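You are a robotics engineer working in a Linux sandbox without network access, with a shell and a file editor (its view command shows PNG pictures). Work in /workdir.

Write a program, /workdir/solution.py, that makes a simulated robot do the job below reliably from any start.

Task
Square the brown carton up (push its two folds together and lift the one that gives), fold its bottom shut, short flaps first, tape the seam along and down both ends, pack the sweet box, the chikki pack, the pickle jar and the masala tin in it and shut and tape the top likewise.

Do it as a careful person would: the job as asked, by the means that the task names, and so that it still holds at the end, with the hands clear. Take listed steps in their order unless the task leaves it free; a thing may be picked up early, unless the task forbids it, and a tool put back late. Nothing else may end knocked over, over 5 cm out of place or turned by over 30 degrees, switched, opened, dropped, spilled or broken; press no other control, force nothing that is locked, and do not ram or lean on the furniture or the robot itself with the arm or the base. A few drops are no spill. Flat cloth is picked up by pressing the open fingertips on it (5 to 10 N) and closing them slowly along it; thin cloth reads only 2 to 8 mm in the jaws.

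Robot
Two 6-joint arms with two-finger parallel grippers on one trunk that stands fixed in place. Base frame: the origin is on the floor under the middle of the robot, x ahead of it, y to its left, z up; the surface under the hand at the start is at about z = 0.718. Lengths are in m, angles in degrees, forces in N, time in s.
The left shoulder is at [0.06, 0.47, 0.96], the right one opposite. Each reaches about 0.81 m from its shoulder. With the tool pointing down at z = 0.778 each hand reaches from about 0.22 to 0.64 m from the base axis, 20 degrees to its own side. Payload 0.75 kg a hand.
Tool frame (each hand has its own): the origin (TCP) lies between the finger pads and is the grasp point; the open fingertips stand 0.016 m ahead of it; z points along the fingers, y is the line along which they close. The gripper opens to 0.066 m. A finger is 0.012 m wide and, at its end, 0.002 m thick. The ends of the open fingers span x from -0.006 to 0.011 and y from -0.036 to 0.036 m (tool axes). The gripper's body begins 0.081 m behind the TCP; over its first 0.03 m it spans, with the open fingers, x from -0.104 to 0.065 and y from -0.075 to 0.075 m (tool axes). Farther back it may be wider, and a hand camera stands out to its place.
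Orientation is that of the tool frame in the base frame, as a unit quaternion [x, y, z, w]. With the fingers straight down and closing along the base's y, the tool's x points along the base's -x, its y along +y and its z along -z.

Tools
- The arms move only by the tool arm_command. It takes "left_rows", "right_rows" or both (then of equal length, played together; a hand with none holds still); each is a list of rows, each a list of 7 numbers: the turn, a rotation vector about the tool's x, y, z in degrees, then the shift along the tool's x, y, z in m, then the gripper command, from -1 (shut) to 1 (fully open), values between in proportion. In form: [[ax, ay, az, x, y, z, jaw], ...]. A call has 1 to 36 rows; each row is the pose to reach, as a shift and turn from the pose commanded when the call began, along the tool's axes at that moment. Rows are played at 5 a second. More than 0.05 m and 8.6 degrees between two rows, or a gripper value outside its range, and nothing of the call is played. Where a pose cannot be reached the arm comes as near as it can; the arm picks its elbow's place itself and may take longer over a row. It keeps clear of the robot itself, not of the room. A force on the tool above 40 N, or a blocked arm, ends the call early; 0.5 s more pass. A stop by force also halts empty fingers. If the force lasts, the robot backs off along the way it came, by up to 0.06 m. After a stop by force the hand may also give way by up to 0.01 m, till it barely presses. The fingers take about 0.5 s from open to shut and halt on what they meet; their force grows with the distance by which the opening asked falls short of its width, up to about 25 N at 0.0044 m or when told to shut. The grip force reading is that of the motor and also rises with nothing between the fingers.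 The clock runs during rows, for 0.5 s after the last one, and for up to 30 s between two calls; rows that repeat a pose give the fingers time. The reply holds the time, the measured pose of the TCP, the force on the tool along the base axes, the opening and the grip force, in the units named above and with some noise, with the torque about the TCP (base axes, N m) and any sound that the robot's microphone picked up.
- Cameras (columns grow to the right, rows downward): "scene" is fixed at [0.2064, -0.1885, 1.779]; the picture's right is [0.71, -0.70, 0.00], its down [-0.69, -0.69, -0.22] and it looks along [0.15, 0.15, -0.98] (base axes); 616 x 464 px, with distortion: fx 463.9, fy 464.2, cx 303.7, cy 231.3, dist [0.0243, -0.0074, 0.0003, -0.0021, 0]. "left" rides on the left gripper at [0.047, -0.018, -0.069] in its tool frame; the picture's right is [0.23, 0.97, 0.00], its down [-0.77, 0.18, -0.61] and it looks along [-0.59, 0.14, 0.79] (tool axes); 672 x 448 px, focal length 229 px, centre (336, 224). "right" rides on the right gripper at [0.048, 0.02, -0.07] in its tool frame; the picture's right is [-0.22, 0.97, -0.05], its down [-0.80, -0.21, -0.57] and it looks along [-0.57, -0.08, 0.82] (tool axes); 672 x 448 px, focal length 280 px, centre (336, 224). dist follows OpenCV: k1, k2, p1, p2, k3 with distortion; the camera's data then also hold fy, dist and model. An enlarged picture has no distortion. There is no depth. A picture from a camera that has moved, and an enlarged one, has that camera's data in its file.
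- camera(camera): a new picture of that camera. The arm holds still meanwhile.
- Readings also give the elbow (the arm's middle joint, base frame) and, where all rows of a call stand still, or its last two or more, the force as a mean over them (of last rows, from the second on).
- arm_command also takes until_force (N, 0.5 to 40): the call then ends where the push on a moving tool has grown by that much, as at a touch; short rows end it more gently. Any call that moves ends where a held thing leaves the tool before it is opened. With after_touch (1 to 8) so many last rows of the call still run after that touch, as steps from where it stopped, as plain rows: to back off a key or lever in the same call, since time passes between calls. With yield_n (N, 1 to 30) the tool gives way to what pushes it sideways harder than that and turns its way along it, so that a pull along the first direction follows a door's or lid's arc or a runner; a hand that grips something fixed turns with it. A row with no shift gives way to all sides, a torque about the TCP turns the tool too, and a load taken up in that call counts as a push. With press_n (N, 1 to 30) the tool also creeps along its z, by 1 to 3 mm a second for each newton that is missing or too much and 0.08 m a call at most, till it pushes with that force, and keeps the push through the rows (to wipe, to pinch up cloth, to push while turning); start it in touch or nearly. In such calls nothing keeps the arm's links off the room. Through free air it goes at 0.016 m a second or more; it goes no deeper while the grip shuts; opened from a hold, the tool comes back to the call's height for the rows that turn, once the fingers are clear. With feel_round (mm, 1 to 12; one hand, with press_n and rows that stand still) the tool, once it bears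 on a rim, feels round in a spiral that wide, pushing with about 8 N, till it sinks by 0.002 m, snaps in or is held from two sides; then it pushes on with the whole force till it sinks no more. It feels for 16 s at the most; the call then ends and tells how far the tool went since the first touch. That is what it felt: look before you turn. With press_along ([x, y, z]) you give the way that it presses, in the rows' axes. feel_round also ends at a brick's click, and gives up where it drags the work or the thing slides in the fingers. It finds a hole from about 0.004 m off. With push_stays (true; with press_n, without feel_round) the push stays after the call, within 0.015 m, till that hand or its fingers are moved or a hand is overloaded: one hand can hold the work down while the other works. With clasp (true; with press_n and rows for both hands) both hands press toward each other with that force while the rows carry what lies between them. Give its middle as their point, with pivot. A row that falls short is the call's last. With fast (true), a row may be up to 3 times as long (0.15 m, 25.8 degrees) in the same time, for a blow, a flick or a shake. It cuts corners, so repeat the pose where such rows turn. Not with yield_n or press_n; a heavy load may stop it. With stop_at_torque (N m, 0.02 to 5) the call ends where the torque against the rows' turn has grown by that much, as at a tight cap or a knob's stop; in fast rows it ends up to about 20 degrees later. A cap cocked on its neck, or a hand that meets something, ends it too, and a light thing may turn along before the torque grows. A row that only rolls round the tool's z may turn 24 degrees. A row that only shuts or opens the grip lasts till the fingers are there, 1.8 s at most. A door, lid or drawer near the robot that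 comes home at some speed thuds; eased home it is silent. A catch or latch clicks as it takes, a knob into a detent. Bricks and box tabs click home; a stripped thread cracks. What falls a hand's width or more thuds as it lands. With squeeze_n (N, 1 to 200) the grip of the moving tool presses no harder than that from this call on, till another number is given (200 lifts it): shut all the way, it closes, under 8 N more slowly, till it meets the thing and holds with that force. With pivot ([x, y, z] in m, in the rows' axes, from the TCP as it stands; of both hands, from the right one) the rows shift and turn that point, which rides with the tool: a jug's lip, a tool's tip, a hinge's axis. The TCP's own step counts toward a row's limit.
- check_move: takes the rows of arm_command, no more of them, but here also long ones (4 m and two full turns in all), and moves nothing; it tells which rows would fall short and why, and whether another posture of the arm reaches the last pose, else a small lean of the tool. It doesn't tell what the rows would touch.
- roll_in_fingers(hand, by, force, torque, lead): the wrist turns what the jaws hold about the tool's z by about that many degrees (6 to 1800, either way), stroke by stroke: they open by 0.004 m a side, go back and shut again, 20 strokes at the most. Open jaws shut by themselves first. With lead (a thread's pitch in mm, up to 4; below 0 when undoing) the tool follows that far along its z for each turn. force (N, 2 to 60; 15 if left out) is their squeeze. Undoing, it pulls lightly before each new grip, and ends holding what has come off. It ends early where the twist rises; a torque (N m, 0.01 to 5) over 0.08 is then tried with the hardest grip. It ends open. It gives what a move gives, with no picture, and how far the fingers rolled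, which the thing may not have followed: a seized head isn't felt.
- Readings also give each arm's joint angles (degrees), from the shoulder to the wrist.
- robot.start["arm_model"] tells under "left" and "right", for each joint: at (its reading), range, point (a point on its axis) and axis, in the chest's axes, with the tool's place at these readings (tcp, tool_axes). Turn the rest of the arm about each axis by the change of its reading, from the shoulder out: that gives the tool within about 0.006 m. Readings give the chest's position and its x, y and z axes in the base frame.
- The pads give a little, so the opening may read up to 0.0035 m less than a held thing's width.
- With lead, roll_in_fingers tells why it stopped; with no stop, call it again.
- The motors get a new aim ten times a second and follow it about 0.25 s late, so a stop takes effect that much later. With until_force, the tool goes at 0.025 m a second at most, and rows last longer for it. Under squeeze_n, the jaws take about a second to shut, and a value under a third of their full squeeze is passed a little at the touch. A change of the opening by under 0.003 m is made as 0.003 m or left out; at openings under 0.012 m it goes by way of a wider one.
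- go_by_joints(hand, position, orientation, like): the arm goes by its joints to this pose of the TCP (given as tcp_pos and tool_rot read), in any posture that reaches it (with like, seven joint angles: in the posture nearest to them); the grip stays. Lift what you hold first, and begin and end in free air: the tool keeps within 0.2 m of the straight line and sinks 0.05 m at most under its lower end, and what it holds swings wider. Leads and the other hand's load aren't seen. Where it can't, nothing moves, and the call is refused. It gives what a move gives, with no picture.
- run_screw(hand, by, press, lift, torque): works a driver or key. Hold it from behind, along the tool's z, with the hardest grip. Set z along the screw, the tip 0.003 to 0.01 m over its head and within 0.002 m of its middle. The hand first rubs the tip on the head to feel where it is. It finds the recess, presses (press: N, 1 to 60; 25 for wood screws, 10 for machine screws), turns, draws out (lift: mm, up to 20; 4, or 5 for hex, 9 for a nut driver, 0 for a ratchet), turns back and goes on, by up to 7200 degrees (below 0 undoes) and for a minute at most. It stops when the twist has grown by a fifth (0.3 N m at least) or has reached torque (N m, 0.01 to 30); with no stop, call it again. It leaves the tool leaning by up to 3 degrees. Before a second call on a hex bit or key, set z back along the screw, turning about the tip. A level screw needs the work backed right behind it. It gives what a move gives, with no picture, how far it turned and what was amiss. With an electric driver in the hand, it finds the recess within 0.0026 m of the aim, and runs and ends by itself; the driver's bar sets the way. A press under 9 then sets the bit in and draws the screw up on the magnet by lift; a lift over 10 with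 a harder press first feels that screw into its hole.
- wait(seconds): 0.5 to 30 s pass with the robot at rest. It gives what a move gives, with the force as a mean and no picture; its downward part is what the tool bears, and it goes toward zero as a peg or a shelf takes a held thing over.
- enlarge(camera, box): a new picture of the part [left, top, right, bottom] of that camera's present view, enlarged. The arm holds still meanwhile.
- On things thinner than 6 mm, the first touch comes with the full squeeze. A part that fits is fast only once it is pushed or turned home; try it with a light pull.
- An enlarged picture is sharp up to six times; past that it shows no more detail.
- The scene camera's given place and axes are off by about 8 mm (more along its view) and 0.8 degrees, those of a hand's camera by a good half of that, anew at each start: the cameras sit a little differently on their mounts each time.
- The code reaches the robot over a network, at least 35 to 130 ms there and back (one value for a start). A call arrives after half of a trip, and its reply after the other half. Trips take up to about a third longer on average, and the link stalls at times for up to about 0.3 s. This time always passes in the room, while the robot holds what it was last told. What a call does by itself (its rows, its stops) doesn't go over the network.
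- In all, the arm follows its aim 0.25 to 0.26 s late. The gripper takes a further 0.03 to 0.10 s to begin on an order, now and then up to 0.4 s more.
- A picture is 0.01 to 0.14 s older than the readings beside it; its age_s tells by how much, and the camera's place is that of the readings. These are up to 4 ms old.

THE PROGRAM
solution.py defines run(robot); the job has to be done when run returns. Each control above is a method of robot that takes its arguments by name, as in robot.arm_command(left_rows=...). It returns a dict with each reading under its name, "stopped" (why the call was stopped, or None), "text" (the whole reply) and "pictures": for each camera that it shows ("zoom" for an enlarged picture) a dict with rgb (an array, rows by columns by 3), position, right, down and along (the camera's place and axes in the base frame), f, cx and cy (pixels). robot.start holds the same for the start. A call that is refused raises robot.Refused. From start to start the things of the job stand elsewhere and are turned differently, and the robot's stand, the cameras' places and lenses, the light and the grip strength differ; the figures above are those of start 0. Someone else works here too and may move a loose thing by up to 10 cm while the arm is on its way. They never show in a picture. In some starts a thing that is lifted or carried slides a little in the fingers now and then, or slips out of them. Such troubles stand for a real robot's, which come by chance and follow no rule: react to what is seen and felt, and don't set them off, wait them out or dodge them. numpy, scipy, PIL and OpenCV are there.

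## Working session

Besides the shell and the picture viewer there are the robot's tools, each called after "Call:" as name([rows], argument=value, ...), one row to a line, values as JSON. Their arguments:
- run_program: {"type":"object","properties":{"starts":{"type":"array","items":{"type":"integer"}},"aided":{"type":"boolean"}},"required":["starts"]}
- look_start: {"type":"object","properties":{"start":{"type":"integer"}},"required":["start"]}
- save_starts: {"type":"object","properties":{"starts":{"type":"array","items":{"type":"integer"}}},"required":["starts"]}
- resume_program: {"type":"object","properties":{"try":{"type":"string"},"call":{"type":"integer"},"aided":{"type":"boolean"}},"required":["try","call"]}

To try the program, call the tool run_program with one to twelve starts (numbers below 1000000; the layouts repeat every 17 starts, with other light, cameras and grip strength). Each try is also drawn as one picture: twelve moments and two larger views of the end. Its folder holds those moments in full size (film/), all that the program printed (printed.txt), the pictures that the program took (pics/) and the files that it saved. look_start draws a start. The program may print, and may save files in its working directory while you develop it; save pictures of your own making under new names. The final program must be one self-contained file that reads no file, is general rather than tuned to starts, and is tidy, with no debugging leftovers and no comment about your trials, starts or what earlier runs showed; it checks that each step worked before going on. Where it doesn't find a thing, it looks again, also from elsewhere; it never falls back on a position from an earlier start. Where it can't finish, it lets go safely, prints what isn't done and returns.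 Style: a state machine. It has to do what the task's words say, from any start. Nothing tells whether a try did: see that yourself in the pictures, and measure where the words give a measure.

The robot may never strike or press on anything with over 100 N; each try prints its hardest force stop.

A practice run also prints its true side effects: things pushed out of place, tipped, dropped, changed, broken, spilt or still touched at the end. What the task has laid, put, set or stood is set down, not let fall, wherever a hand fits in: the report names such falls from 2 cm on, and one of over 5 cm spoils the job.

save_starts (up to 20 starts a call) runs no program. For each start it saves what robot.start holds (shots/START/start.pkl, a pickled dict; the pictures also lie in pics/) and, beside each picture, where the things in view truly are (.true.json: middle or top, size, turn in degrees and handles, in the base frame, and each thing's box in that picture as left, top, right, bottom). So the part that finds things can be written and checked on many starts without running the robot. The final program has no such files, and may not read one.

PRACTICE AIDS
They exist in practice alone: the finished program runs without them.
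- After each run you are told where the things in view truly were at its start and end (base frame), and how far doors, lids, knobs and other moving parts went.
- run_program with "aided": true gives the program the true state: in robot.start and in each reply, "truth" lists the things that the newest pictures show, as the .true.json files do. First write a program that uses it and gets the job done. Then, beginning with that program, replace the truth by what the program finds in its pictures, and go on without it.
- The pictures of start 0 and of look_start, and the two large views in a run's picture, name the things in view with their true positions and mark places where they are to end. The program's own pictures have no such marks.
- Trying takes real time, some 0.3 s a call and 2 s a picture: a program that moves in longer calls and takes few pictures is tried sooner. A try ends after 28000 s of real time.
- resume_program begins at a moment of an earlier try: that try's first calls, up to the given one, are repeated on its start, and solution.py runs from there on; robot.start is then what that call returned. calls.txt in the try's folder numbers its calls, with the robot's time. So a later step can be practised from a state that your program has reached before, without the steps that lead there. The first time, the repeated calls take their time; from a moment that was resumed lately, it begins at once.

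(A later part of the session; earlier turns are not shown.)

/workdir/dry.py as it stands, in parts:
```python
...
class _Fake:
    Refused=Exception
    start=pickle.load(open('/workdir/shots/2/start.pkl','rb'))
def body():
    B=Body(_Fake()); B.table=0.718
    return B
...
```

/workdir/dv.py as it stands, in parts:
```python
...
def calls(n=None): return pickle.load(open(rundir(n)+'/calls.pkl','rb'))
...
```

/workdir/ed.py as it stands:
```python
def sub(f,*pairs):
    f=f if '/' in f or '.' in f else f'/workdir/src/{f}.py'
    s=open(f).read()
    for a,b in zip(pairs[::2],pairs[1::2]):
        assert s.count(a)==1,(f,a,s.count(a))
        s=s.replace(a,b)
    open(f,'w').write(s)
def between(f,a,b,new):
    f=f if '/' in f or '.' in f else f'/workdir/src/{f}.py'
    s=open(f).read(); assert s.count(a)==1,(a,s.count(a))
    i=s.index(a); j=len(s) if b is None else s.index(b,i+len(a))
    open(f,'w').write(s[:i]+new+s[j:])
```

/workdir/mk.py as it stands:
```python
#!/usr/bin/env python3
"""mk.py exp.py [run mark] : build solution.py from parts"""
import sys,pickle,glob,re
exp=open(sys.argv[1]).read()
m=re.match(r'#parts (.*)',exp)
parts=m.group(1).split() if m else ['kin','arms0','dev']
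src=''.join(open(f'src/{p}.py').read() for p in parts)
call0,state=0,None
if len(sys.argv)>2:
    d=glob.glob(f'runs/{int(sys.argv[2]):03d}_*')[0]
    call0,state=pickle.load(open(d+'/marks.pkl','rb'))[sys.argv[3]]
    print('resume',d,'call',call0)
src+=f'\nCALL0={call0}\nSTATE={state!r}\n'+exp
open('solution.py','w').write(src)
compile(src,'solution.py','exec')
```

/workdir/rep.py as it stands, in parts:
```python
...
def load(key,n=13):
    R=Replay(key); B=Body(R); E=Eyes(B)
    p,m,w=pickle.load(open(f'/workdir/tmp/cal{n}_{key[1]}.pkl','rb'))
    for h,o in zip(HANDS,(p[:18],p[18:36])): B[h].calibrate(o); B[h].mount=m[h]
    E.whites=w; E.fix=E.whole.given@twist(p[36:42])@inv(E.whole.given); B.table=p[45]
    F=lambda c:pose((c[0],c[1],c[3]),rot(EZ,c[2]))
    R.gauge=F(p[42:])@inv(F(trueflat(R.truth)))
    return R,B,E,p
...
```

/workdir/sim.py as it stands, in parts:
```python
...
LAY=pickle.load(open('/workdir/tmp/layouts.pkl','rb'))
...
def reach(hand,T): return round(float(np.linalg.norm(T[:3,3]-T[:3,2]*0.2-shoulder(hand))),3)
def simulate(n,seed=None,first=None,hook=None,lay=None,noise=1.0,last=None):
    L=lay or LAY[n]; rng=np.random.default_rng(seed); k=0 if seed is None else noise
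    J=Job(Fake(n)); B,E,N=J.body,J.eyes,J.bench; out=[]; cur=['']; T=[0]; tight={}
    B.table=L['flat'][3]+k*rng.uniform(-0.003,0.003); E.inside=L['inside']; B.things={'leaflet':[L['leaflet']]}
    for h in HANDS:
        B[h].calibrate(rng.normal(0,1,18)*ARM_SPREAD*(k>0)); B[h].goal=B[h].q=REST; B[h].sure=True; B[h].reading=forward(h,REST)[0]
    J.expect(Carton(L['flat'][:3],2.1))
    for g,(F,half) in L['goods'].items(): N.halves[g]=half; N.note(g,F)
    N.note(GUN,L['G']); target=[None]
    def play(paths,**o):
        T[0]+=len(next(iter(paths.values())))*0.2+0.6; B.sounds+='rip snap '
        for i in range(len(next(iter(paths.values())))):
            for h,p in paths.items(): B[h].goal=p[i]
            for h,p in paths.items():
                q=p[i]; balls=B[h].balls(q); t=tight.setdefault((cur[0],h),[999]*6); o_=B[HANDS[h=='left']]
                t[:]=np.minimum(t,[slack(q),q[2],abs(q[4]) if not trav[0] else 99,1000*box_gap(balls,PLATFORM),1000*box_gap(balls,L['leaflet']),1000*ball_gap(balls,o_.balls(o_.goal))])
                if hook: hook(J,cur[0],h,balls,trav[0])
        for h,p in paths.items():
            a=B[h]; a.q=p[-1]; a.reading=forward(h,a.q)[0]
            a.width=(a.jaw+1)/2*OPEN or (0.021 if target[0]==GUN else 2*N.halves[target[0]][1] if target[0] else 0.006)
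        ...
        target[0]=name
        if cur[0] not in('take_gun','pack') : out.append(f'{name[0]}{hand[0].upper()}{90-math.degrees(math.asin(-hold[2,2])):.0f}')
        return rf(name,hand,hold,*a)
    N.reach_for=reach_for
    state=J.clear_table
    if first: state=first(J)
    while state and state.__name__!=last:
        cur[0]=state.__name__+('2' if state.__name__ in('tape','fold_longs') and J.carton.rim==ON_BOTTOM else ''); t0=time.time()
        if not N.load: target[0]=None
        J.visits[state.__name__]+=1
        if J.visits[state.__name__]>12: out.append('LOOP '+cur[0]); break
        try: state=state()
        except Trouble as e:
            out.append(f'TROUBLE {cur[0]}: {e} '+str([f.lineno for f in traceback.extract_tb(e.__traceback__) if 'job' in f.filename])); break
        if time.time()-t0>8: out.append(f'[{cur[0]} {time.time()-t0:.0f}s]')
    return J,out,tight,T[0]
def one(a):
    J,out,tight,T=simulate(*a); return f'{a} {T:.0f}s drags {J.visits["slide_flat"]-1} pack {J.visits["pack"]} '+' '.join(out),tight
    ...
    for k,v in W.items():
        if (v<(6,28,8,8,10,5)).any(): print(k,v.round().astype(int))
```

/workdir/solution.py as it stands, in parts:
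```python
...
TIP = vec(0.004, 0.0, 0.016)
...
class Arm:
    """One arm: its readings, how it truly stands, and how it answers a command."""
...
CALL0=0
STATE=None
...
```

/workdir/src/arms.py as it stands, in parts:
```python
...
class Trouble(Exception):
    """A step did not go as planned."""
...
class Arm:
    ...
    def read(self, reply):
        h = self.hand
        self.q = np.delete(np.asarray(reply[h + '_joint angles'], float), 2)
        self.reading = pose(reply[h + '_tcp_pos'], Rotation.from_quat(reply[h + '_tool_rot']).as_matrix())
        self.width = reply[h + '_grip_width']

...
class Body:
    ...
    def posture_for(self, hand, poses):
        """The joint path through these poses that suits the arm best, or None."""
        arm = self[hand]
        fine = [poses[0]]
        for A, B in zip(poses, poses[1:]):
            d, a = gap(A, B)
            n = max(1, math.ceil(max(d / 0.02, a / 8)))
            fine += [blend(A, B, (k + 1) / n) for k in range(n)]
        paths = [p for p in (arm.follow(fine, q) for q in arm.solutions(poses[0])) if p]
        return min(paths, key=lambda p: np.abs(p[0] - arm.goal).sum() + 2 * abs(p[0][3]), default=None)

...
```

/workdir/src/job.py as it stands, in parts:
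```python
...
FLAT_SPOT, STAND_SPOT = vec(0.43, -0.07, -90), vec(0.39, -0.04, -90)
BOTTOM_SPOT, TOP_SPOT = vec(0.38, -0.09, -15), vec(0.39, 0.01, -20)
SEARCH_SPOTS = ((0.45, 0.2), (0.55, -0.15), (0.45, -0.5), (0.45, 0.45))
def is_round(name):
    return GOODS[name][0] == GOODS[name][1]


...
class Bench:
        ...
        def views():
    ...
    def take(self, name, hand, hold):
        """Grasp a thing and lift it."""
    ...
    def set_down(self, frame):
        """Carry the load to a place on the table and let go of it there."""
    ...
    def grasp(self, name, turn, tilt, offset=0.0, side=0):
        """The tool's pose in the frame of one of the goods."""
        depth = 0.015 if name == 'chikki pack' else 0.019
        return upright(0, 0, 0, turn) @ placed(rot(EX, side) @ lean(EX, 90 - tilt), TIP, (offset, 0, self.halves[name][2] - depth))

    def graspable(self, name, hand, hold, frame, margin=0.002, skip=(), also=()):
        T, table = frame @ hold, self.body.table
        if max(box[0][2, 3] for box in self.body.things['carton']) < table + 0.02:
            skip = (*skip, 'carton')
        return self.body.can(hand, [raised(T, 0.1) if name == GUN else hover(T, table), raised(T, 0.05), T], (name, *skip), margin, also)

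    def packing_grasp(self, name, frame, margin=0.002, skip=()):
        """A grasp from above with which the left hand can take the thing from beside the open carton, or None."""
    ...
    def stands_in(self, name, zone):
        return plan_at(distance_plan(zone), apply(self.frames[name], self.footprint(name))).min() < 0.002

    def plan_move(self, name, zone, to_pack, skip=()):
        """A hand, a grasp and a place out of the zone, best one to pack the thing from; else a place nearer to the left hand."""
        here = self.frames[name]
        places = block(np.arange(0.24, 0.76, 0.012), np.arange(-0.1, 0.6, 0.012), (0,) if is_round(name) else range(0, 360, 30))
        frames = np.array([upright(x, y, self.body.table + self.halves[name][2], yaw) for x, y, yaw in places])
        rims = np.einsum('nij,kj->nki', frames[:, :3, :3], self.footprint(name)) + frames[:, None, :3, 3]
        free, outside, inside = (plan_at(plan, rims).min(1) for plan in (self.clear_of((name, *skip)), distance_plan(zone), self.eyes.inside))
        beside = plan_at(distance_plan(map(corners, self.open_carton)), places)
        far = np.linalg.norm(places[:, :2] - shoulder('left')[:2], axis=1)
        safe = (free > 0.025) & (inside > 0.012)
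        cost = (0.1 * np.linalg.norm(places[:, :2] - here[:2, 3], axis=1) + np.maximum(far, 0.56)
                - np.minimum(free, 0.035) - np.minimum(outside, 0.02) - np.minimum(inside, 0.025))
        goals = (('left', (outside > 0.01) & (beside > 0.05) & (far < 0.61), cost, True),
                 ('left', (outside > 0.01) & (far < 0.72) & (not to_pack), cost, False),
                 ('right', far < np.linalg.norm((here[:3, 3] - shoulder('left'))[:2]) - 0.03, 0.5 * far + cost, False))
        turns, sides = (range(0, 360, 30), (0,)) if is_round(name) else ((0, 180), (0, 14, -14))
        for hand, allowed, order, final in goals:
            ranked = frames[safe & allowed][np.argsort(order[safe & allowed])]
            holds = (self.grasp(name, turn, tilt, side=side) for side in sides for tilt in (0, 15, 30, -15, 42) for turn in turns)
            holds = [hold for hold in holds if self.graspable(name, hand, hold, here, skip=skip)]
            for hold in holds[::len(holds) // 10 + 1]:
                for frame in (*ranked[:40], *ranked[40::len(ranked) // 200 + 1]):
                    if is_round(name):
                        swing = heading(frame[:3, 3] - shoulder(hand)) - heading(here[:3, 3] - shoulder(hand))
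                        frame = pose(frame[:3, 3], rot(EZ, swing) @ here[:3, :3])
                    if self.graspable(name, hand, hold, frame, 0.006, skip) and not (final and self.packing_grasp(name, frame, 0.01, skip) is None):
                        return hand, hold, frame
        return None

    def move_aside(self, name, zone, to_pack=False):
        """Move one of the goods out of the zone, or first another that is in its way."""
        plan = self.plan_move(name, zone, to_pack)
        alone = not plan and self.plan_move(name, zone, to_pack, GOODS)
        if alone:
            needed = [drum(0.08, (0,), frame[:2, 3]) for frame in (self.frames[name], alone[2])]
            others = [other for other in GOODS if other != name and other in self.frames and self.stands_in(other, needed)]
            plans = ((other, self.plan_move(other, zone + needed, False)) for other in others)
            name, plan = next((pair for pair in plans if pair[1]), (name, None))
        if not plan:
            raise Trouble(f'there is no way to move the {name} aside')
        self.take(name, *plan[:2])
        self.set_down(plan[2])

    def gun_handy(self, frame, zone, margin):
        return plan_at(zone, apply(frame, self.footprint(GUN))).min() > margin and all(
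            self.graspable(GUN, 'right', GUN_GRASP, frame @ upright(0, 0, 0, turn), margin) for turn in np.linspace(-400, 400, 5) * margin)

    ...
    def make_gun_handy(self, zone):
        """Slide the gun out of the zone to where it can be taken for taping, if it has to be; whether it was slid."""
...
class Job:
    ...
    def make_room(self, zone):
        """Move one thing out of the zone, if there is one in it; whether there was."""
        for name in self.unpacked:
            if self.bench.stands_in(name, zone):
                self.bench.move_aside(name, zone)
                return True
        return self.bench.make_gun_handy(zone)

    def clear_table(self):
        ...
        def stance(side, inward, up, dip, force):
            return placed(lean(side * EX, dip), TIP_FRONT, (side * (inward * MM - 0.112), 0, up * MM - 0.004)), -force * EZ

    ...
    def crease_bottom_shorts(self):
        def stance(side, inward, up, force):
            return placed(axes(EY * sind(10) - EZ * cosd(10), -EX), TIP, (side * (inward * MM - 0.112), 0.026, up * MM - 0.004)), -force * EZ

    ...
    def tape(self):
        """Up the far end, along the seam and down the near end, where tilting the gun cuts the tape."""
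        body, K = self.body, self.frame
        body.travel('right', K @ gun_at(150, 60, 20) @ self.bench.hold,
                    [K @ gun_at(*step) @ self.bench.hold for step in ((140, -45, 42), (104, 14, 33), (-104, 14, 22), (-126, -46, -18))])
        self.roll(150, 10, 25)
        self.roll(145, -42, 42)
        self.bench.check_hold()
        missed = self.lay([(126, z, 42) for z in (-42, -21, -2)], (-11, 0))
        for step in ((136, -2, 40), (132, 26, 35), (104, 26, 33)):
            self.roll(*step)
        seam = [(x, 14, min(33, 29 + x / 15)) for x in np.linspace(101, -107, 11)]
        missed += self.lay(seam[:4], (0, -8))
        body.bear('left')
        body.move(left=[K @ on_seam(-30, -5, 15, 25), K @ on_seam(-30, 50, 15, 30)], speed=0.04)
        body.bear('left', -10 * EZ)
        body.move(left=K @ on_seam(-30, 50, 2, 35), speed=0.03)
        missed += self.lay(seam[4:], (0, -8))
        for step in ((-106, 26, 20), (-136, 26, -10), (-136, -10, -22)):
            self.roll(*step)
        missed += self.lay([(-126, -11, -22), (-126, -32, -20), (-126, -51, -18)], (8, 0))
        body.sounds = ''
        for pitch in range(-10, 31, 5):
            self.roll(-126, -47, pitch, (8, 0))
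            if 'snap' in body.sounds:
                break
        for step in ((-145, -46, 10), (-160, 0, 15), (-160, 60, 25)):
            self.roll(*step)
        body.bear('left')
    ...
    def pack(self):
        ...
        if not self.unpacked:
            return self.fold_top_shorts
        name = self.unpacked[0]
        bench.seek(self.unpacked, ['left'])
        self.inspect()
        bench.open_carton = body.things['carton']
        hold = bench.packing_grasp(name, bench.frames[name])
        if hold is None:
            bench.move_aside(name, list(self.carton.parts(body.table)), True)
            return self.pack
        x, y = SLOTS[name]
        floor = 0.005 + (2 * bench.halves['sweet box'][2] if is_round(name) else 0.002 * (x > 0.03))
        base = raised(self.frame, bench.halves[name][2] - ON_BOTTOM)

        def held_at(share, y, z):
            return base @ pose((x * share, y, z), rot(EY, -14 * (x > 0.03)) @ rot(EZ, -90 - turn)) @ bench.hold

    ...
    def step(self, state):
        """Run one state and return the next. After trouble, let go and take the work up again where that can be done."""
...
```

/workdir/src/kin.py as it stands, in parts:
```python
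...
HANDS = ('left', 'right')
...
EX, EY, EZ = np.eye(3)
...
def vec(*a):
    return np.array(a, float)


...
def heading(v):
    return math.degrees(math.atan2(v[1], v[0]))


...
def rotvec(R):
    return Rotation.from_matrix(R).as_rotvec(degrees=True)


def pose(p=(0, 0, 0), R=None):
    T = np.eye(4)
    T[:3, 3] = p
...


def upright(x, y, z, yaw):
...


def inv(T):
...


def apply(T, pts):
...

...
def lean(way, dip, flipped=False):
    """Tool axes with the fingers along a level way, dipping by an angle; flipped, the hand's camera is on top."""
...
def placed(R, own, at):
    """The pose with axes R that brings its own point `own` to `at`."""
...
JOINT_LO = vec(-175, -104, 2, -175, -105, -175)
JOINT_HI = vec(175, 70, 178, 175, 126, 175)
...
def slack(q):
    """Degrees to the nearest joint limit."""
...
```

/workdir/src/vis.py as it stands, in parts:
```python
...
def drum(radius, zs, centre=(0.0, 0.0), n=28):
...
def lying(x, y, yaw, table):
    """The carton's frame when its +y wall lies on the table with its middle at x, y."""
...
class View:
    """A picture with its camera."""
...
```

```bash
cd /workdir && export OMP_NUM_THREADS=1 OPENBLAS_NUM_THREADS=1 && python3 - <<'E'
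exec(open('ed.py').read())
sub('job',"""        turns, sides = (range(0, 360, 30), (0,)) if is_round(name) else ((0, 180), (0, 14, -14))
""","",
"""            holds = (self.grasp(name, turn, tilt, side=side) for side in sides for tilt in (0, 15, 30, -15, 42) for turn in turns)
            holds = [hold for hold in holds if self.graspable(name, hand, hold, here, skip=skip)]
""","""            holds = [hold for hold in self.grasps(name) if self.graspable(name, hand, hold, here, skip=skip)]
""",
"""                    if self.graspable(name, hand, hold, frame, 0.006, skip) and not (final and self.packing_grasp(name, frame, 0.01, skip) is None):
                        return hand, hold, frame
""","""                    if self.graspable(name, hand, hold, frame, 0.006, skip, self.open_carton * (hand == 'left' and not final)):
                        if not final or self.packing_grasp(name, frame, 0.01, skip) is not None:
                            return hand, hold, frame
""",
"    def graspable(",'''    def grasps(self, name):
        turns, sides = (range(0, 360, 30), (0,)) if is_round(name) else ((0, 180), (0, 14, -14))
        return (self.grasp(name, turn, tilt, side=side) for side in sides for tilt in (0, 15, 30, -15, 42) for turn in turns)

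    def within_reach(self, name):
        """Whether the left hand will get at the thing once the open carton stands there."""
        return any(self.graspable(name, 'left', hold, self.frames[name], -0.002, (*GOODS, 'carton'), self.open_carton) for hold in self.grasps(name))

    def graspable(''',
"""        for name in self.unpacked:
            if self.bench.stands_in(name, zone):
                self.bench.move_aside(name, zone)
                return True
        return self.bench.make_gun_handy(zone)
""","""        amiss = [name for name in self.unpacked if self.bench.stands_in(name, zone) or not self.bench.within_reach(name)]
        if amiss:
            self.bench.move_aside(amiss, zone)
        return bool(amiss) or self.bench.make_gun_handy(zone)
""","Move one thing out of the zone, if there is one in it; whether there was.","Move one thing that is in the zone or out of reach, if there is one; whether there was.",
"bench.move_aside(name, list(","bench.move_aside([name], list(",
"[(-126, -11, -22), (-126, -32, -20), (-126, -51, -18)]","[(-126, -11, -20), (-126, -32, -14), (-126, -48, -10)]",
"(-136, -10, -22)):","(-136, -10, -20)):","(-126, -46, -18))])","(-126, -46, -12))])","vec(0.39, 0.01, -20)","vec(0.395, 0.01, -20)")
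between('job',"    def move_aside(","    def gun_handy(",'''    def move_aside(self, names, zone, to_pack=False):
        """Move one of these goods out of the zone, or else another that is in its way."""
        def plans():
            for name in names:
                yield name, self.plan_move(name, zone, to_pack)
            for name in names:
                alone = self.plan_move(name, zone, to_pack, GOODS)
                needed = alone and [drum(0.11, (0,), self.frames[name][:2, 3]), drum(0.07, (0,), alone[2][:2, 3])]
                for other in GOODS:
                    if needed and other in self.frames and other != name and self.stands_in(other, needed):
                        yield other, self.plan_move(other, zone + needed, False)

        for name, plan in plans():
            if plan:
                self.take(name, *plan[:2])
                self.set_down(plan[2])
                return
        raise Trouble(f'there is no way to move the {names[0]} aside')

''')
E
time python3 sim.py "range(17)" 100; python3 sim.py "range(17)" 200
```

```text
(0, 100) 662s drags 1 pack 5 sL0 cL0 mL0   0.607 0.596 0.585 0.573 0.562 0.556 0.554 0.556 TROUBLE fold_top_shorts: the right hand cannot reach its work [647, 368, 357]
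(1, 101) 624s drags 1 pack 2 sL0 cL0 pL0 mL15 tR0   0.557 0.588 TROUBLE pack: the left hand cannot reach its work [829]
(2, 102) 217s drags -1 pack 0 sL0 cL0 mL0 tR0 tR0 tR0 tR0 tR0 tR0 tR0 tR0 tR0 LOOP clear_table
(3, 103) 738s drags 1 pack 6 sL0 cL20 mL15 tR0   0.612 0.601 0.59 0.577 0.565 0.559 0.558 0.56 TROUBLE fold_top_shorts: the right hand cannot reach its work [647, 368, 357]
(4, 104) 685s drags 1 pack 5 pL0 cL44 mL0 tR0   0.614 0.603 0.591 0.578 0.566 0.559 0.558 0.559 TROUBLE fold_top_shorts: the right hand cannot reach its work [647, 368, 357]
(5, 105) 687s drags 1 pack 5 sL0 cL30 pL0 tR0   0.61 0.599 0.588 0.575 0.563 0.557 0.556 0.558 TROUBLE fold_top_shorts: the right hand cannot reach its work [647, 368, 357]
(6, 106) 766s drags 3 pack 5 sL0 cL14 pL0 mL15   0.614 0.603 0.591 0.578 0.566 0.559 0.558 0.56 TROUBLE fold_top_shorts: the right hand cannot reach its work [647, 368, 357]
(7, 107) 586s drags 1 pack 2 sL0 cL30 pL0 tR12   0.557 0.589 TROUBLE pack: the left hand cannot reach its work [829]
(8, 108) 446s drags 1 pack 0 sL0 cL15 pL30 mL0 tR0 TROUBLE tape: the right hand cannot reach along its path [754, 160]
(9, 109) 900s drags 1 pack 5 sL0 cL30 pL0 mL0 tR0 tR0
(10, 110) 736s drags 2 pack 7 cL0 mL0 tR0   0.608 0.596 0.584 0.57 0.558 0.551 0.55 0.551 TROUBLE fold_top_shorts: the right hand cannot reach its work [647, 368, 357]
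(11, 111) 658s drags 1 pack 5 cL0 pL0 tR0   0.617 0.605 0.594 0.581 0.569 0.562 0.561 0.562 TROUBLE fold_top_shorts: the right hand cannot reach its work [647, 368, 357]
(12, 112) 884s drags 1 pack 5 sL0 cL30 pL0 mL0
(13, 113) 841s drags 1 pack 5 pL0 tR0 tR0
(14, 114) 747s drags 1 pack 6 sL14 cL0 pR15 pL15 mL42   0.607 0.595 0.583 0.569 0.557 0.55 0.549 0.551 TROUBLE fold_top_shorts: the right hand cannot reach its work [647, 368, 357]
(15, 115) 707s drags 1 pack 6 sL0 pL42 mL0   0.604 0.592 0.581 0.569 0.558 0.552 0.55 0.551 TROUBLE fold_top_shorts: the right hand cannot reach its work [647, 368, 357]
(16, 116) 703s drags 1 pack 5 sL0 cL0 pL0 mL15 tR0   0.602 0.591 0.58 0.569 0.558 0.552 0.551 0.553 TROUBLE fold_top_shorts: the right hand cannot reach its work [647, 368, 357]
slack elbow |q5| platform leaflet arm
('clear_table', 'left') [  5  36   2  23  75 391]
('slide_flat', 'left') [  4  38  15  10 201  45]
('stand_up', 'right') [ 26  40  19  -2 222 174]
('fold_bottom_shorts', 'right') [  6  46  36 144 219  54]
('tape', 'right') [  3  44  23  13  22 -16]
('tape', 'left') [ 28  73  45 142 282 -15]
('turn_over', 'right') [  8 119  38   1 190 154]
('pack', 'left') [  3  29  14  18 125 169]
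('fold_top_shorts', 'right') [ 14  24  48 211 204  67]
('tape2', 'right') [ 10  45  31   1  36 -12]
('tape2', 'left') [ 30  92  60 140 282 -12]
(0, 200) 661s drags 1 pack 5 sL0 cL0 mL0   0.613 0.602 0.59 0.577 0.565 0.558 0.557 0.559 TROUBLE fold_top_shorts: the right hand cannot reach its work [647, 368, 357]
(1, 201) 919s drags 1 pack 5 sL0 cL0 pL0 mL15 tR0 tR0
(2, 202) 677s drags 1 pack 5 sL0 cL0 mL0 tR0   0.612 0.601 0.589 0.576 0.565 0.559 0.558 0.56 TROUBLE fold_top_shorts: the right hand cannot reach its work [647, 368, 357]
(3, 203) 658s drags 2 pack 3 sL0 cL20 mL15 tR0 TROUBLE pack: the left hand cannot reach along its path [833]
(4, 204) 46s drags -1 pack 0 pL0 mL0 TROUBLE clear_table: there is no way to move the chikki pack aside [441, 436, 243]
(5, 205) 693s drags 1 pack 5 sL0 cL30 pL0 tR0   0.603 0.592 0.58 0.568 0.556 0.55 0.548 0.55 TROUBLE fold_top_shorts: the right hand cannot reach its work [647, 368, 357]
(6, 206) 944s drags 3 pack 5 sL0 cL14 pL0 mL15
(7, 207) 875s drags 1 pack 5 sL0 cL30 pL0 tR12 tR12
(8, 208) 720s drags 1 pack 5 sL0 cL15 pL30 mL0 tR0   0.611 0.599 0.588 0.575 0.564 0.557 0.556 0.557 TROUBLE fold_top_shorts: the right hand cannot reach its work [647, 368, 357]
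(9, 209) 901s drags 1 pack 5 sL0 cL30 pL0 mL0 tR0 tR0
(10, 210) 736s drags 2 pack 7 cL0 mL0 tR0   0.611 0.599 0.587 0.575 0.563 0.556 0.555 0.556 TROUBLE fold_top_shorts: the right hand cannot reach its work [647, 368, 357]
(11, 211) 857s drags 1 pack 5 cL0 pL0 tR0 tR0
(12, 212) 896s drags 1 pack 5 sL0 cL30 pL0 mL0
(13, 213) 644s drags 1 pack 5 pL0 tR0   0.61 0.598 0.587 0.575 0.564 0.557 0.556 0.557 TROUBLE fold_top_shorts: the right hand cannot reach its work [647, 368, 357]
(14, 214) 747s drags 1 pack 6 sL14 cL0 pR15 pL15 mL42   0.612 0.6 0.588 0.575 0.562 0.556 0.555 0.557 TROUBLE fold_top_shorts: the right hand cannot reach its work [647, 368, 357]
(15, 215) 677s drags 1 pack 5 sL0 pL30 mL0   0.614 0.602 0.59 0.577 0.565 0.558 0.557 0.558 TROUBLE fold_top_shorts: the right hand cannot reach its work [647, 368, 357]
(16, 216) 711s drags 1 pack 5 sL0 cL0 pL0 mL15 tR0   0.616 0.605 0.593 0.58 0.568 0.561 0.56 0.562 TROUBLE fold_top_shorts: the right hand cannot reach its work [647, 368, 357]
slack elbow |q5| platform leaflet arm
('clear_table', 'left') [  4  35   6  25  95 391]
('slide_flat', 'left') [  5  43  14  42 209  45]
('stand_up', 'right') [ 26  41  19  -5 219 179]
('tape', 'right') [  4  46  27  21  20 -13]
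('tape', 'left') [ 27  73  45 145 267 -14]
('turn_over', 'right') [  5 119  41   3 192 153]
('pack', 'left') [  4  35   9  16 125 164]
('clear_table', 'right') [  3  25  16  20  94 360]
('fold_top_shorts', 'right') [ 11  20  47 199 119  68]
('tape2', 'right') [ 18  44  34  -7  14 -16]
('tape2', 'left') [ 25  86  55 137 255 -16]
real	0m40.534s
user	1m15.626s
sys	0m0.303s
```

```bash
cd /workdir && export OMP_NUM_THREADS=1 OPENBLAS_NUM_THREADS=1 && python3 - <<'E'
exec(open('ed.py').read())
sub('arms',"key=lambda p: np.abs(p[0] - arm.goal).sum() + 2 * abs(p[0][3]), default=None)","key=lambda p: np.abs(p[0] - arm.goal).sum() + 2 * abs(p[0][3]) - 60 * min(12, *map(slack, p)), default=None)")
sub('job',"def stance(side, inward, up, force):\n            return (placed(lean(-side * EY, 68), TIP,","def stance(side, inward, up, force):\n            return (placed(lean(-side * EY, min(68, 71 - up / 5)), TIP,")
sub('sim.py',"t[:]=np.minimum(t,[slack(q),","t[:]=np.minimum(t,[round(slack(q))+0.1*(1+np.minimum(q-JOINT_LO,JOINT_HI-q).argmin()),","print(k,v.round().astype(int))","print(k,v.round(1))",
"            out.append(f'TROUBLE","            out.append(str(BAD[-1:])); out.append(f'TROUBLE",
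"def simulate(","""BAD=[]; _f=Arm.follow
def _follow(s,poses,q):
    r=_f(s,poses,q)
    if r is None:
        k=next(k for k in range(len(poses)) if _f(s,poses[:k+1],q) is None); p=_f(s,poses[:k],q)
        BAD[:]=[(k,len(poses),(p[-1] if p else q).round().tolist())]
    return r
def simulate(""","    L=lay or LAY[n];","    Arm.follow=_f; L=lay or LAY[n];",
"        if not N.load: target[0]=None\n","        if not N.load: target[0]=None\n        Arm.follow=_f if cur[0] in('clear_table','slide_flat') else _follow\n")
E
(python3 sim.py "range(17)" 100; python3 sim.py "range(17)" 200) | grep -v "^([0-9]*, [0-9]*) [0-9]*s drags . pack [0-9]*\( [scpmt][LR][0-9]*\)*$"
```

```text
(1, 101) 621s drags 1 pack 2 sL0 cL0 pL0 mL15 tR0   0.557 0.588 [(8, 9, [54.0, 65.0, 39.0, -6.0, 61.0, -51.0])] TROUBLE pack: the left hand cannot reach its work [829]
(7, 107) 586s drags 1 pack 2 sL0 cL30 pL0 tR12   0.557 0.589 [(8, 9, [53.0, 66.0, 40.0, 166.0, -68.0, 130.0])] TROUBLE pack: the left hand cannot reach its work [829]
slack elbow |q5| platform leaflet arm
('clear_table', 'left') [  5.2  36.    2.1  22.9  75.2 390.6]
('slide_flat', 'left') [  4.2  38.3  15.3  10.4 201.5  45.1]
('stand_up', 'right') [ 26.2  40.2  19.1  -2.  222.3 174.1]
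('tape', 'right') [ 13.2  44.1  28.4  13.2  21.9 -15.8]
('tape', 'left') [ 28.2  73.2  44.8 141.5 282.1 -15. ]
('turn_over', 'right') [  8.5 119.3  38.1   1.3 189.5 153.8]
('pack', 'left') [  3.2  29.4  14.1  16.9 124.6 168.7]
('tape2', 'right') [ 10.6  25.1  28.4  -1.5  14.1 -14.1]
('tape2', 'left') [ 26.2  88.   55.7 139.2 242.5 -14.6]
(3, 203) 658s drags 2 pack 3 sL0 cL20 mL15 tR0 [(5, 7, [56.0, 68.0, 35.0, -9.0, 70.0, -47.0])] TROUBLE pack: the left hand cannot reach along its path [833]
(4, 204) 46s drags -1 pack 0 pL0 mL0 [(9, 25, [48.0, 23.0, 97.0, -173.0, -51.0, -26.0])] TROUBLE clear_table: there is no way to move the chikki pack aside [441, 436, 243]
slack elbow |q5| platform leaflet arm
('clear_table', 'left') [  4.2  34.7   6.   24.9  94.6 391.2]
('slide_flat', 'left') [  5.2  43.2  14.   41.5 209.3  45.1]
('stand_up', 'right') [ 26.2  40.9  18.8  -5.4 219.5 179.3]
('tape', 'right') [ 11.2  45.5  27.2  21.2  20.3 -13.2]
('tape', 'left') [ 27.2  73.4  45.2 145.4 266.7 -14.3]
('turn_over', 'right') [  5.5 119.   40.7   3.  191.6 152.9]
('pack', 'left') [  4.2  34.9   9.3  15.8 124.8 164.1]
('tape2', 'right') [ 11.2  31.5  19.1  -6.6  14.3 -16.5]
('tape2', 'left') [ 25.2  86.   53.1 136.5 255.2 -16.2]
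('clear_table', 'right') [  3.2  25.4  16.2  19.7  94.1 360. ]
```

```bash
cd /workdir && export OMP_NUM_THREADS=1 OPENBLAS_NUM_THREADS=1 && python3 - <<'E'
import pickle
s=pickle.load(open('shots/2/start.pkl','rb'))
m=s['arm_model']['left']; print([j['range'] for j in (m['joints'] if 'joints' in m else m)])
exec(open('ed.py').read())
sub('job',"vec(0.395, 0.01, -20)","vec(0.395, 0.022, -20)")
E
cat > simq.sh <<'E'
export OMP_NUM_THREADS=1 OPENBLAS_NUM_THREADS=1
for s in "$@"; do python3 sim.py "range(17)" $s; done | grep -v "^([0-9]*, [0-9]*) [0-9]*s drags . pack [0-9]*\( [scpmt][LR][0-9]*\)*$" | grep -v "^('\|^slack"
E
sh simq.sh 100 300 400 500
```

```text
(1, 101) 621s drags 1 pack 2 sL0 cL0 pL0 mL15 tR0   0.557 0.588 [(8, 9, [54.0, 65.0, 39.0, -6.0, 61.0, -51.0])] TROUBLE pack: the left hand cannot reach its work [829]
(7, 107) 586s drags 1 pack 2 sL0 cL30 pL0 tR12   0.557 0.589 [(8, 9, [53.0, 66.0, 40.0, 166.0, -68.0, 130.0])] TROUBLE pack: the left hand cannot reach its work [829]
(4, 304) 46s drags -1 pack 0 pL0 cL44 [(3, 4, [-10.0, 38.0, 126.0, -24.0, -33.0, -172.0])] TROUBLE clear_table: the left hand cannot reach along its path [441, 436, 241, 162]
(4, 404) 48s drags -1 pack 0 pL0 mL0 [(2, 7, [-0.0, 42.0, 71.0, -6.0, 84.0, 173.0])] TROUBLE clear_table: there is no way to move the chikki pack aside [441, 436, 243]
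(4, 504) 48s drags -1 pack 0 pL0 mL0 [(1, 4, [-5.0, 31.0, 127.0, -29.0, -29.0, -172.0])] TROUBLE clear_table: there is no way to move the chikki pack aside [441, 436, 243]Traceback (most recent call last):
  File "<stdin>", line 3, in <module>
TypeError: string indices must be integers, not 'str'
```

```bash
cd /workdir && export OMP_NUM_THREADS=1 OPENBLAS_NUM_THREADS=1 && python3 - <<'E'
import pickle,re
s=pickle.load(open('shots/2/start.pkl','rb'))
print(re.findall(r"range': [^\]]*\]",str(s['arm_model']['left'])))
exec(open('ed.py').read())
sub('job',"vec(0.395, 0.01, -20)","vec(0.395, 0.022, -20)")
E
cat > tmp/t.py <<'E'
import sys; sys.argv=sys.argv[:1]
exec(open('/workdir/sim.py').read().split("def one(a)")[0])
J,out,_,_=simulate(4,404); N=J.bench; n='chikki pack'
for g in GOODS: print(g,N.frames[g][:3,3],round(heading(N.frames[g][:3,0])))
for h in HANDS:
    for hold in N.grasps(n):
        if N.graspable(n,h,hold,N.frames[n]): print(h,hold[:3,2])
E
python3 tmp/t.py
```

```text
["range': [[-175.0, 175.0]"]
sweet box [0.362 0.311 0.744] 5
chikki pack [0.6   0.039 0.74 ] -174
pickle jar [0.564 0.224 0.752] -12
masala tin [0.492 0.296 0.747] 41
```

```bash
cd /workdir && python3 - <<'E'
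import pickle,re
s=pickle.load(open('shots/2/start.pkl','rb'))
print(s['arm_model']['left']['range'])
print([l for l in s['text'].split('\n') if 'allow' in l])
E
grep -h "joints allow" -r runs/060*/calls.txt | head -2; python3 - <<'E'
import pickle,glob
c=pickle.load(open(glob.glob('/workdir/runs/058*/calls.pkl')[0],'rb'))
print(max(r['left_joint angles'][1] for n,k,r in c if 'left_joint angles' in r))
print([l for n,k,r in c for l in r.get('text','').split('\n') if 'allow' in l][:2])
E
```

```text
[[-175.0, 175.0], [-104.0, 70.0], [0.0, 0.0], [2.0, 178.0], [-175.0, 175.0], [-105.0, 126.0], [-175.0, 175.0]]
[]
62.7
["right joints allow a turn about the tool's z of: [200.0, -140.0]", "right joints allow a turn about the tool's z of: [160.0, -180.0]"]
```

```bash
cd /workdir && export OMP_NUM_THREADS=1 OPENBLAS_NUM_THREADS=1 && python3 - <<'E'
exec(open('ed.py').read())
sub('job',"self.grasp(name, turn, tilt, side=side) for side","self.grasp(name, turn, tilt, -0.0005 * tilt * (not is_round(name)), side) for side")
E
cat > src/drv.py <<'E'

import pickle, traceback, time, io, sys, zlib, base64
np.set_printoptions(precision=3, suppress=True, linewidth=250)
_LOG, _CALLS, _MARKS, _SEEN, _VIEWS = [], [], {}, [], {}
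_T = [0.0]
TRUE_NAMES = {'tape gun': 'tape gun', 'sweet box': 'sweet', 'chikki pack': 'chikki', 'pickle jar': 'pickle', 'masala tin': 'masala'}
PARTS = ['brown carton', 'brown carton right wall', 'brown carton back wall', 'brown carton left wall'] + [f'brown carton {s} {e} flap' for e in ('top', 'bottom') for s in ('front', 'right', 'back', 'left')]


def log(*a, level=' '):
    _LOG.append(f'{level}[{len(_CALLS)+CALL0}] ' + ' '.join(str(x) for x in a))


def brief(*a):
    log(*a, level='*')


def mm(x):
    return '(' + ' '.join(f'{v*1000:.0f}' for v in x) + ')'


class Spy:
    def __init__(self, robot):
        self._r, self.start, self.Refused = robot, robot.start, robot.Refused
        self.truth = {t['name']: t for t in robot.start.get('truth', [])}
        self.fresh, self.count, self.gauge = set(), 0, np.eye(4)

    def __getattr__(self, name):
        f = getattr(self._r, name)

        def g(**kw):
            try:
                r = f(**kw)
            except self.Refused as e:
                _CALLS.append((name, kw, {'refused': str(e)}))
                brief('REFUSED', name, e)
                raise
            _CALLS.append((name, kw, {k: v for k, v in r.items() if k not in ('pictures', 'text')}))
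            _T[0] = r.get('time_s', _T[0])
            self.count += bool(r.get('pictures'))
            if r.get('heard'):
                log('HEARD', r['heard'], level=' ' if set(str(r['heard']).replace(',', '').split()) == {'rip'} else '*')
            if r.get('truth'):
                self.fresh = {t['name'] for t in r['truth']} | (self.fresh if name in ('camera', 'enlarge') else set())
                self.truth.update({t['name']: t for t in r['truth']})
            return r
        return g

    def angles(self):
        return ' '.join(''.join(w[0] for w in n.split()[2:]).upper() + f"={t['now']:.0f}" + ('' if n in self.fresh else '?')
                        for n, t in sorted(self.truth.items()) if abs(t.get('now', 0)) > 2.5 and 'back wall' not in n and 'right wall' not in n)

    def true(self, name):
        return next((t for n, t in self.truth.items() if TRUE_NAMES[name] in n and 'foot_top_z' in t), None)

    def frame(self, name):
        t = self.true(name)
        if t is None:
            return None
        F = self.gauge @ upright(*t['centre'], t['yaw'])
        return F @ pose((0.0365, 0.0087, -0.029)) if name == GUN else F

    def carton(self):
        if not all(n in self.truth for n in PARTS[:4]):
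            return ''
        t = self.truth[PARTS[0]]
        return f"C{mm(apply(self.gauge, np.mean([self.truth[n]['centre'] for n in PARTS[:4]], 0)))} y{t['yaw']:.0f} t{t['tilt']:.0f} " + self.angles()


def rebuild_view(d, jpg):
    v = View.__new__(View); v.__dict__.update(d)
    v.rgb = cv2.imdecode(jpg, 1).astype(np.float32)
    logs = np.log(cv2.GaussianBlur(v.rgb, (0, 0), 0.8) + 4.0)
    v.tint = logs[..., :2] - logs[..., 1:]
    return v


def freeze(obj, spy, light=False):
    class P(pickle.Pickler):
        def persistent_id(self, o):
            if o is spy:
                return 'robot'
            if light and isinstance(o, View):
                return o.index
            if (isinstance(o, type) or callable(o)) and globals().get(getattr(o, '__name__', '')) is o:
                return o.__name__

        def reducer_override(self, o):
            if isinstance(o, View):
                return rebuild_view, ({k: v for k, v in o.__dict__.items() if k not in ('rgb', 'tint')},
                                      cv2.imencode('.jpg', o.rgb.astype(np.uint8), [cv2.IMWRITE_JPEG_QUALITY, 85])[1])
            return NotImplemented
    f = io.BytesIO(); P(f, 4).dump(obj)
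    return base64.b64encode(zlib.compress(f.getvalue(), 1))


def thaw(data, spy):
    class U(pickle.Unpickler):
        def persistent_load(self, k):
            return spy if k == 'robot' else globals()[k]
    return U(io.BytesIO(zlib.decompress(base64.b64decode(data)))).load()


def wrap_method(cls, name):
    def deco(g):
        f = getattr(cls, name)
        setattr(cls, name, lambda self, *a, **k: g(f, self, *a, **k))
    return deco


def where():
    f, out = sys._getframe(1), []
    while f:
        if isinstance(f.f_locals.get('self'), (Job, Bench)) and f.f_code.co_name not in ('step', '<lambda>', '_'):
            out.append(f.f_code.co_name)
        f = f.f_back
    return out[0] if out else '?'


def instrument(spy, J):
    @wrap_method(Eyes, 'prepare')
    def _(f, self, camera, picture):
        v = f(self, camera, picture); v.index = spy.count
        _VIEWS[v.index] = dict(camera=camera, pose=v.pose, white=v.white, hidden=zlib.compress(v.hidden.tobytes(), 1), arms=v.arms, call=len(_CALLS) + CALL0)
        log('pic', v.index, camera, where())
        return v

    def record(name, self, a, r):
        _SEEN.append((name, len(_CALLS) + CALL0, J.now, freeze((a, r, self.body.table, spy.gauge, spy.truth, spy.fresh, {h: (self.body[h].tool, self.body[h].mount) for h in HANDS}), spy, True)))

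    shares = []
    fit = globals()['fit_outline']
    globals()['fit_outline'] = lambda *a, **k: (r := fit(*a, **k), shares.append(r[1]))[0]

    @wrap_method(Eyes, 'find_carton')
    def _(f, self, views, carton, free):
        before, t0 = copy.deepcopy(carton), time.time()
        try:
            return f(self, views, carton, free)
        finally:
            record('find_carton', self, (views, before, free), carton)
            err = ''
            if spy.carton():
                est = carton.parts(self.body.table).mean(1); tr = apply(spy.gauge, [spy.truth[n]['centre'] for n in PARTS if n in spy.truth])
                err = f'err{mm(est[:4].mean(0) - tr[:4].mean(0))} max{np.linalg.norm(est[:, None] - tr, axis=2).min(0).max()*1000:.0f}'
            log(f'  see{free} p{views[0].index}', mm(carton.state[:2]), carton.state[2:max(free, 3)].round().astype(int), f's{shares[-1]:.2f}', err, '|', spy.carton(), level='*' if free > 3 else ' ')

    @wrap_method(Eyes, 'calibrate')
    def _(f, self, views, flat):
        try:
            r = f(self, views, flat)
        finally:
            brief('  cal share', round(shares[-1], 2))
        if PARTS[0] in spy.truth:
            p = optimize.least_squares(lambda p: np.concatenate([apply(lying(*p), FLAT[i].mean(0)) - spy.truth[n]['centre'] for i, n in enumerate(PARTS) if n in spy.truth]), [0.45, 0, -90, 0.71]).x
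            spy.gauge = upright(r[0], r[1], self.body.table, r[2]) @ inv(upright(p[0], p[1], p[3], p[2]))
            brief('  gauge', mm(np.r_[r[:2] - p[:2], self.body.table - p[3]]), round(r[2] - p[2], 1))
        return r

    @wrap_method(Eyes, 'find_held')
    def _(f, self, hand, parts, colour, hold):
        r = f(self, hand, parts, colour, hold)
        record('find_held', self, (spy.count, hand, parts, colour, hold), r)
        name, err = J.bench.load, ''
        if spy.true(name):
            own = (-0.0365, -0.0087, 0.029) if name == GUN else (0, 0, 0)
            err = ' '.join(mm(apply(self.body[hand].tool @ inv(H), own) - apply(spy.gauge, spy.true(name)['centre'])) for H in (hold, r) if H is not None)
        D = None if r is None else inv(hold) @ r
        brief(f'  held p{spy.count}', name, f's{shares[-1]:.2f}', '' if r is None else f'{mm(D[:3, 3])} {rotvec(D[:3, :3]).round(1)}', 'err', err)
        return r

    @wrap_method(Bench, 'spot')
    def _(f, self, name, *views):
        before = self.frames.get(name)
        r = f(self, name, *views)
        record('spot', self, (name, views, before), self.frames.get(name) if r else None)
        T = spy.frame(name)
        if r and T is not None:
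            e = self.frames[name][:3, 3] - T[:3, 3]; a = (heading(self.frames[name][:3, 0]) - heading(T[:3, 0]) + 90) % 180 - 90
            log(f'  spot p{views[0].index}', name, mm(e), round(a), level='*' if np.linalg.norm(e[:2]) > 0.005 else ' ')
        else:
            log(f'  spot p{views[0].index}', name, r and mm(self.frames[name][:3, 3]), level='*' if not r and where() == 'reach_for' else ' ')
        return r

    @wrap_method(Bench, 'reach_for')
    def _(f, self, name, hand, hold, *a):
        brief('  reach', name, hand, mm(self.frames[name][:2, 3]), 'tilt', round(90 - math.degrees(math.asin(min(1, -hold[2, 2])))))
        return f(self, name, hand, hold, *a)

    @wrap_method(Body, 'play')
    def _(f, self, paths, **options):
        try:
            return f(self, paths, **options)
        finally:
            load = J.bench.load and spy.true(J.bench.load)
            log(where(), *(f"{h[0].upper()}{mm(apply(self[h].tool, TIP) - self.table * EZ)}e{mm((self[h].tool - self[h].aim)[:3, 3])}w{self[h].width*1000:.0f}"
                           f"F{mm(np.array(self.reply[h + '_wrist_force']) / 1000)}" for h in paths), spy.carton(),
                f"load{mm(apply(spy.gauge, load['centre']) - self.table * EZ)} y{load['yaw']:.0f} t{load['tilt']:.0f}" if load else '')


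def run(robot):
    spy = Spy(robot)
    try:
        if STATE is None:
            J = Job(spy); name = 'survey'; J.count = 0
        else:
            J, name, truth, spy.gauge = thaw(STATE, spy)
            spy.truth = {**truth, **spy.truth}
        instrument(spy, J)
        globals()['print'] = lambda *a: brief('!!', *a, [f'{f.name}:{f.lineno}' for f in traceback.extract_tb(sys.exc_info()[2]) if f.name not in ('_', '<lambda>', 'step')])
        state, troubles = setup(J, spy) or getattr(J, name), J.visits['trouble']
        while state:
            J.now = state.__name__
            if J.now == 'square':
                J.eyes.series = []
            if len(_CALLS):
                _MARKS[f'{J.count}'] = (len(_CALLS) + CALL0, freeze((J, J.now, spy.truth, spy.gauge), spy))
            brief(f'#{J.count}', J.now, f't={_T[0]:.0f}')
            if stop(J, J.now, J.visits['trouble'] - troubles):
                break
            J.count += 1
            state = J.step(state)
        brief('undone', [s for s in STEPS if s not in J.done])
    except Exception:
        brief(traceback.format_exc())
    finally:
        globals().pop('print', None)
        open('log.txt', 'w').write('\n'.join(_LOG) + '\n')
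        for n, o in dict(calls=_CALLS, marks=_MARKS, seen=(_SEEN, _VIEWS)).items():
            pickle.dump(o, open(n + '.pkl', 'wb'))
E
cat > exp/j.py <<'E'
#parts kin vis arms eyes job drv
def setup(J, spy): return None
def stop(J, name, troubles): return troubles >= 3 or name == 'stand_up'
E
cat > b.sh <<'E'
#!/bin/bash
# b.sh run [start] : brief logs
for d in /workdir/runs/$(printf %03d $1)_*start${2:-*}; do echo "== $(basename $d)"; grep -v '^ \[' $d/log.txt | sed 's/^\*//' | cut -c1-${W:-210} | tail -n ${N:-400}; done
E
chmod +x b.sh; ./mk.py exp/j.py; sh simq.sh 100 400; ls runs | tail -3
```

```text
(11, 111) 757s drags 1 pack 5 cL0 pL0 tR0 [(2, 5, [38.0, 53.0, 20.0, 16.0, 74.0, -34.0])] TROUBLE tape2: the right hand cannot reach along its path [732, 717, 701]
(12, 412) 807s drags 1 pack 5 sL0 cL15 pL0 mL0 [(2, 5, [39.0, 53.0, 22.0, 15.0, 72.0, -35.0])] TROUBLE tape2: the right hand cannot reach along its path [732, 717, 701]
065_start14
065_start15
065_start16
```

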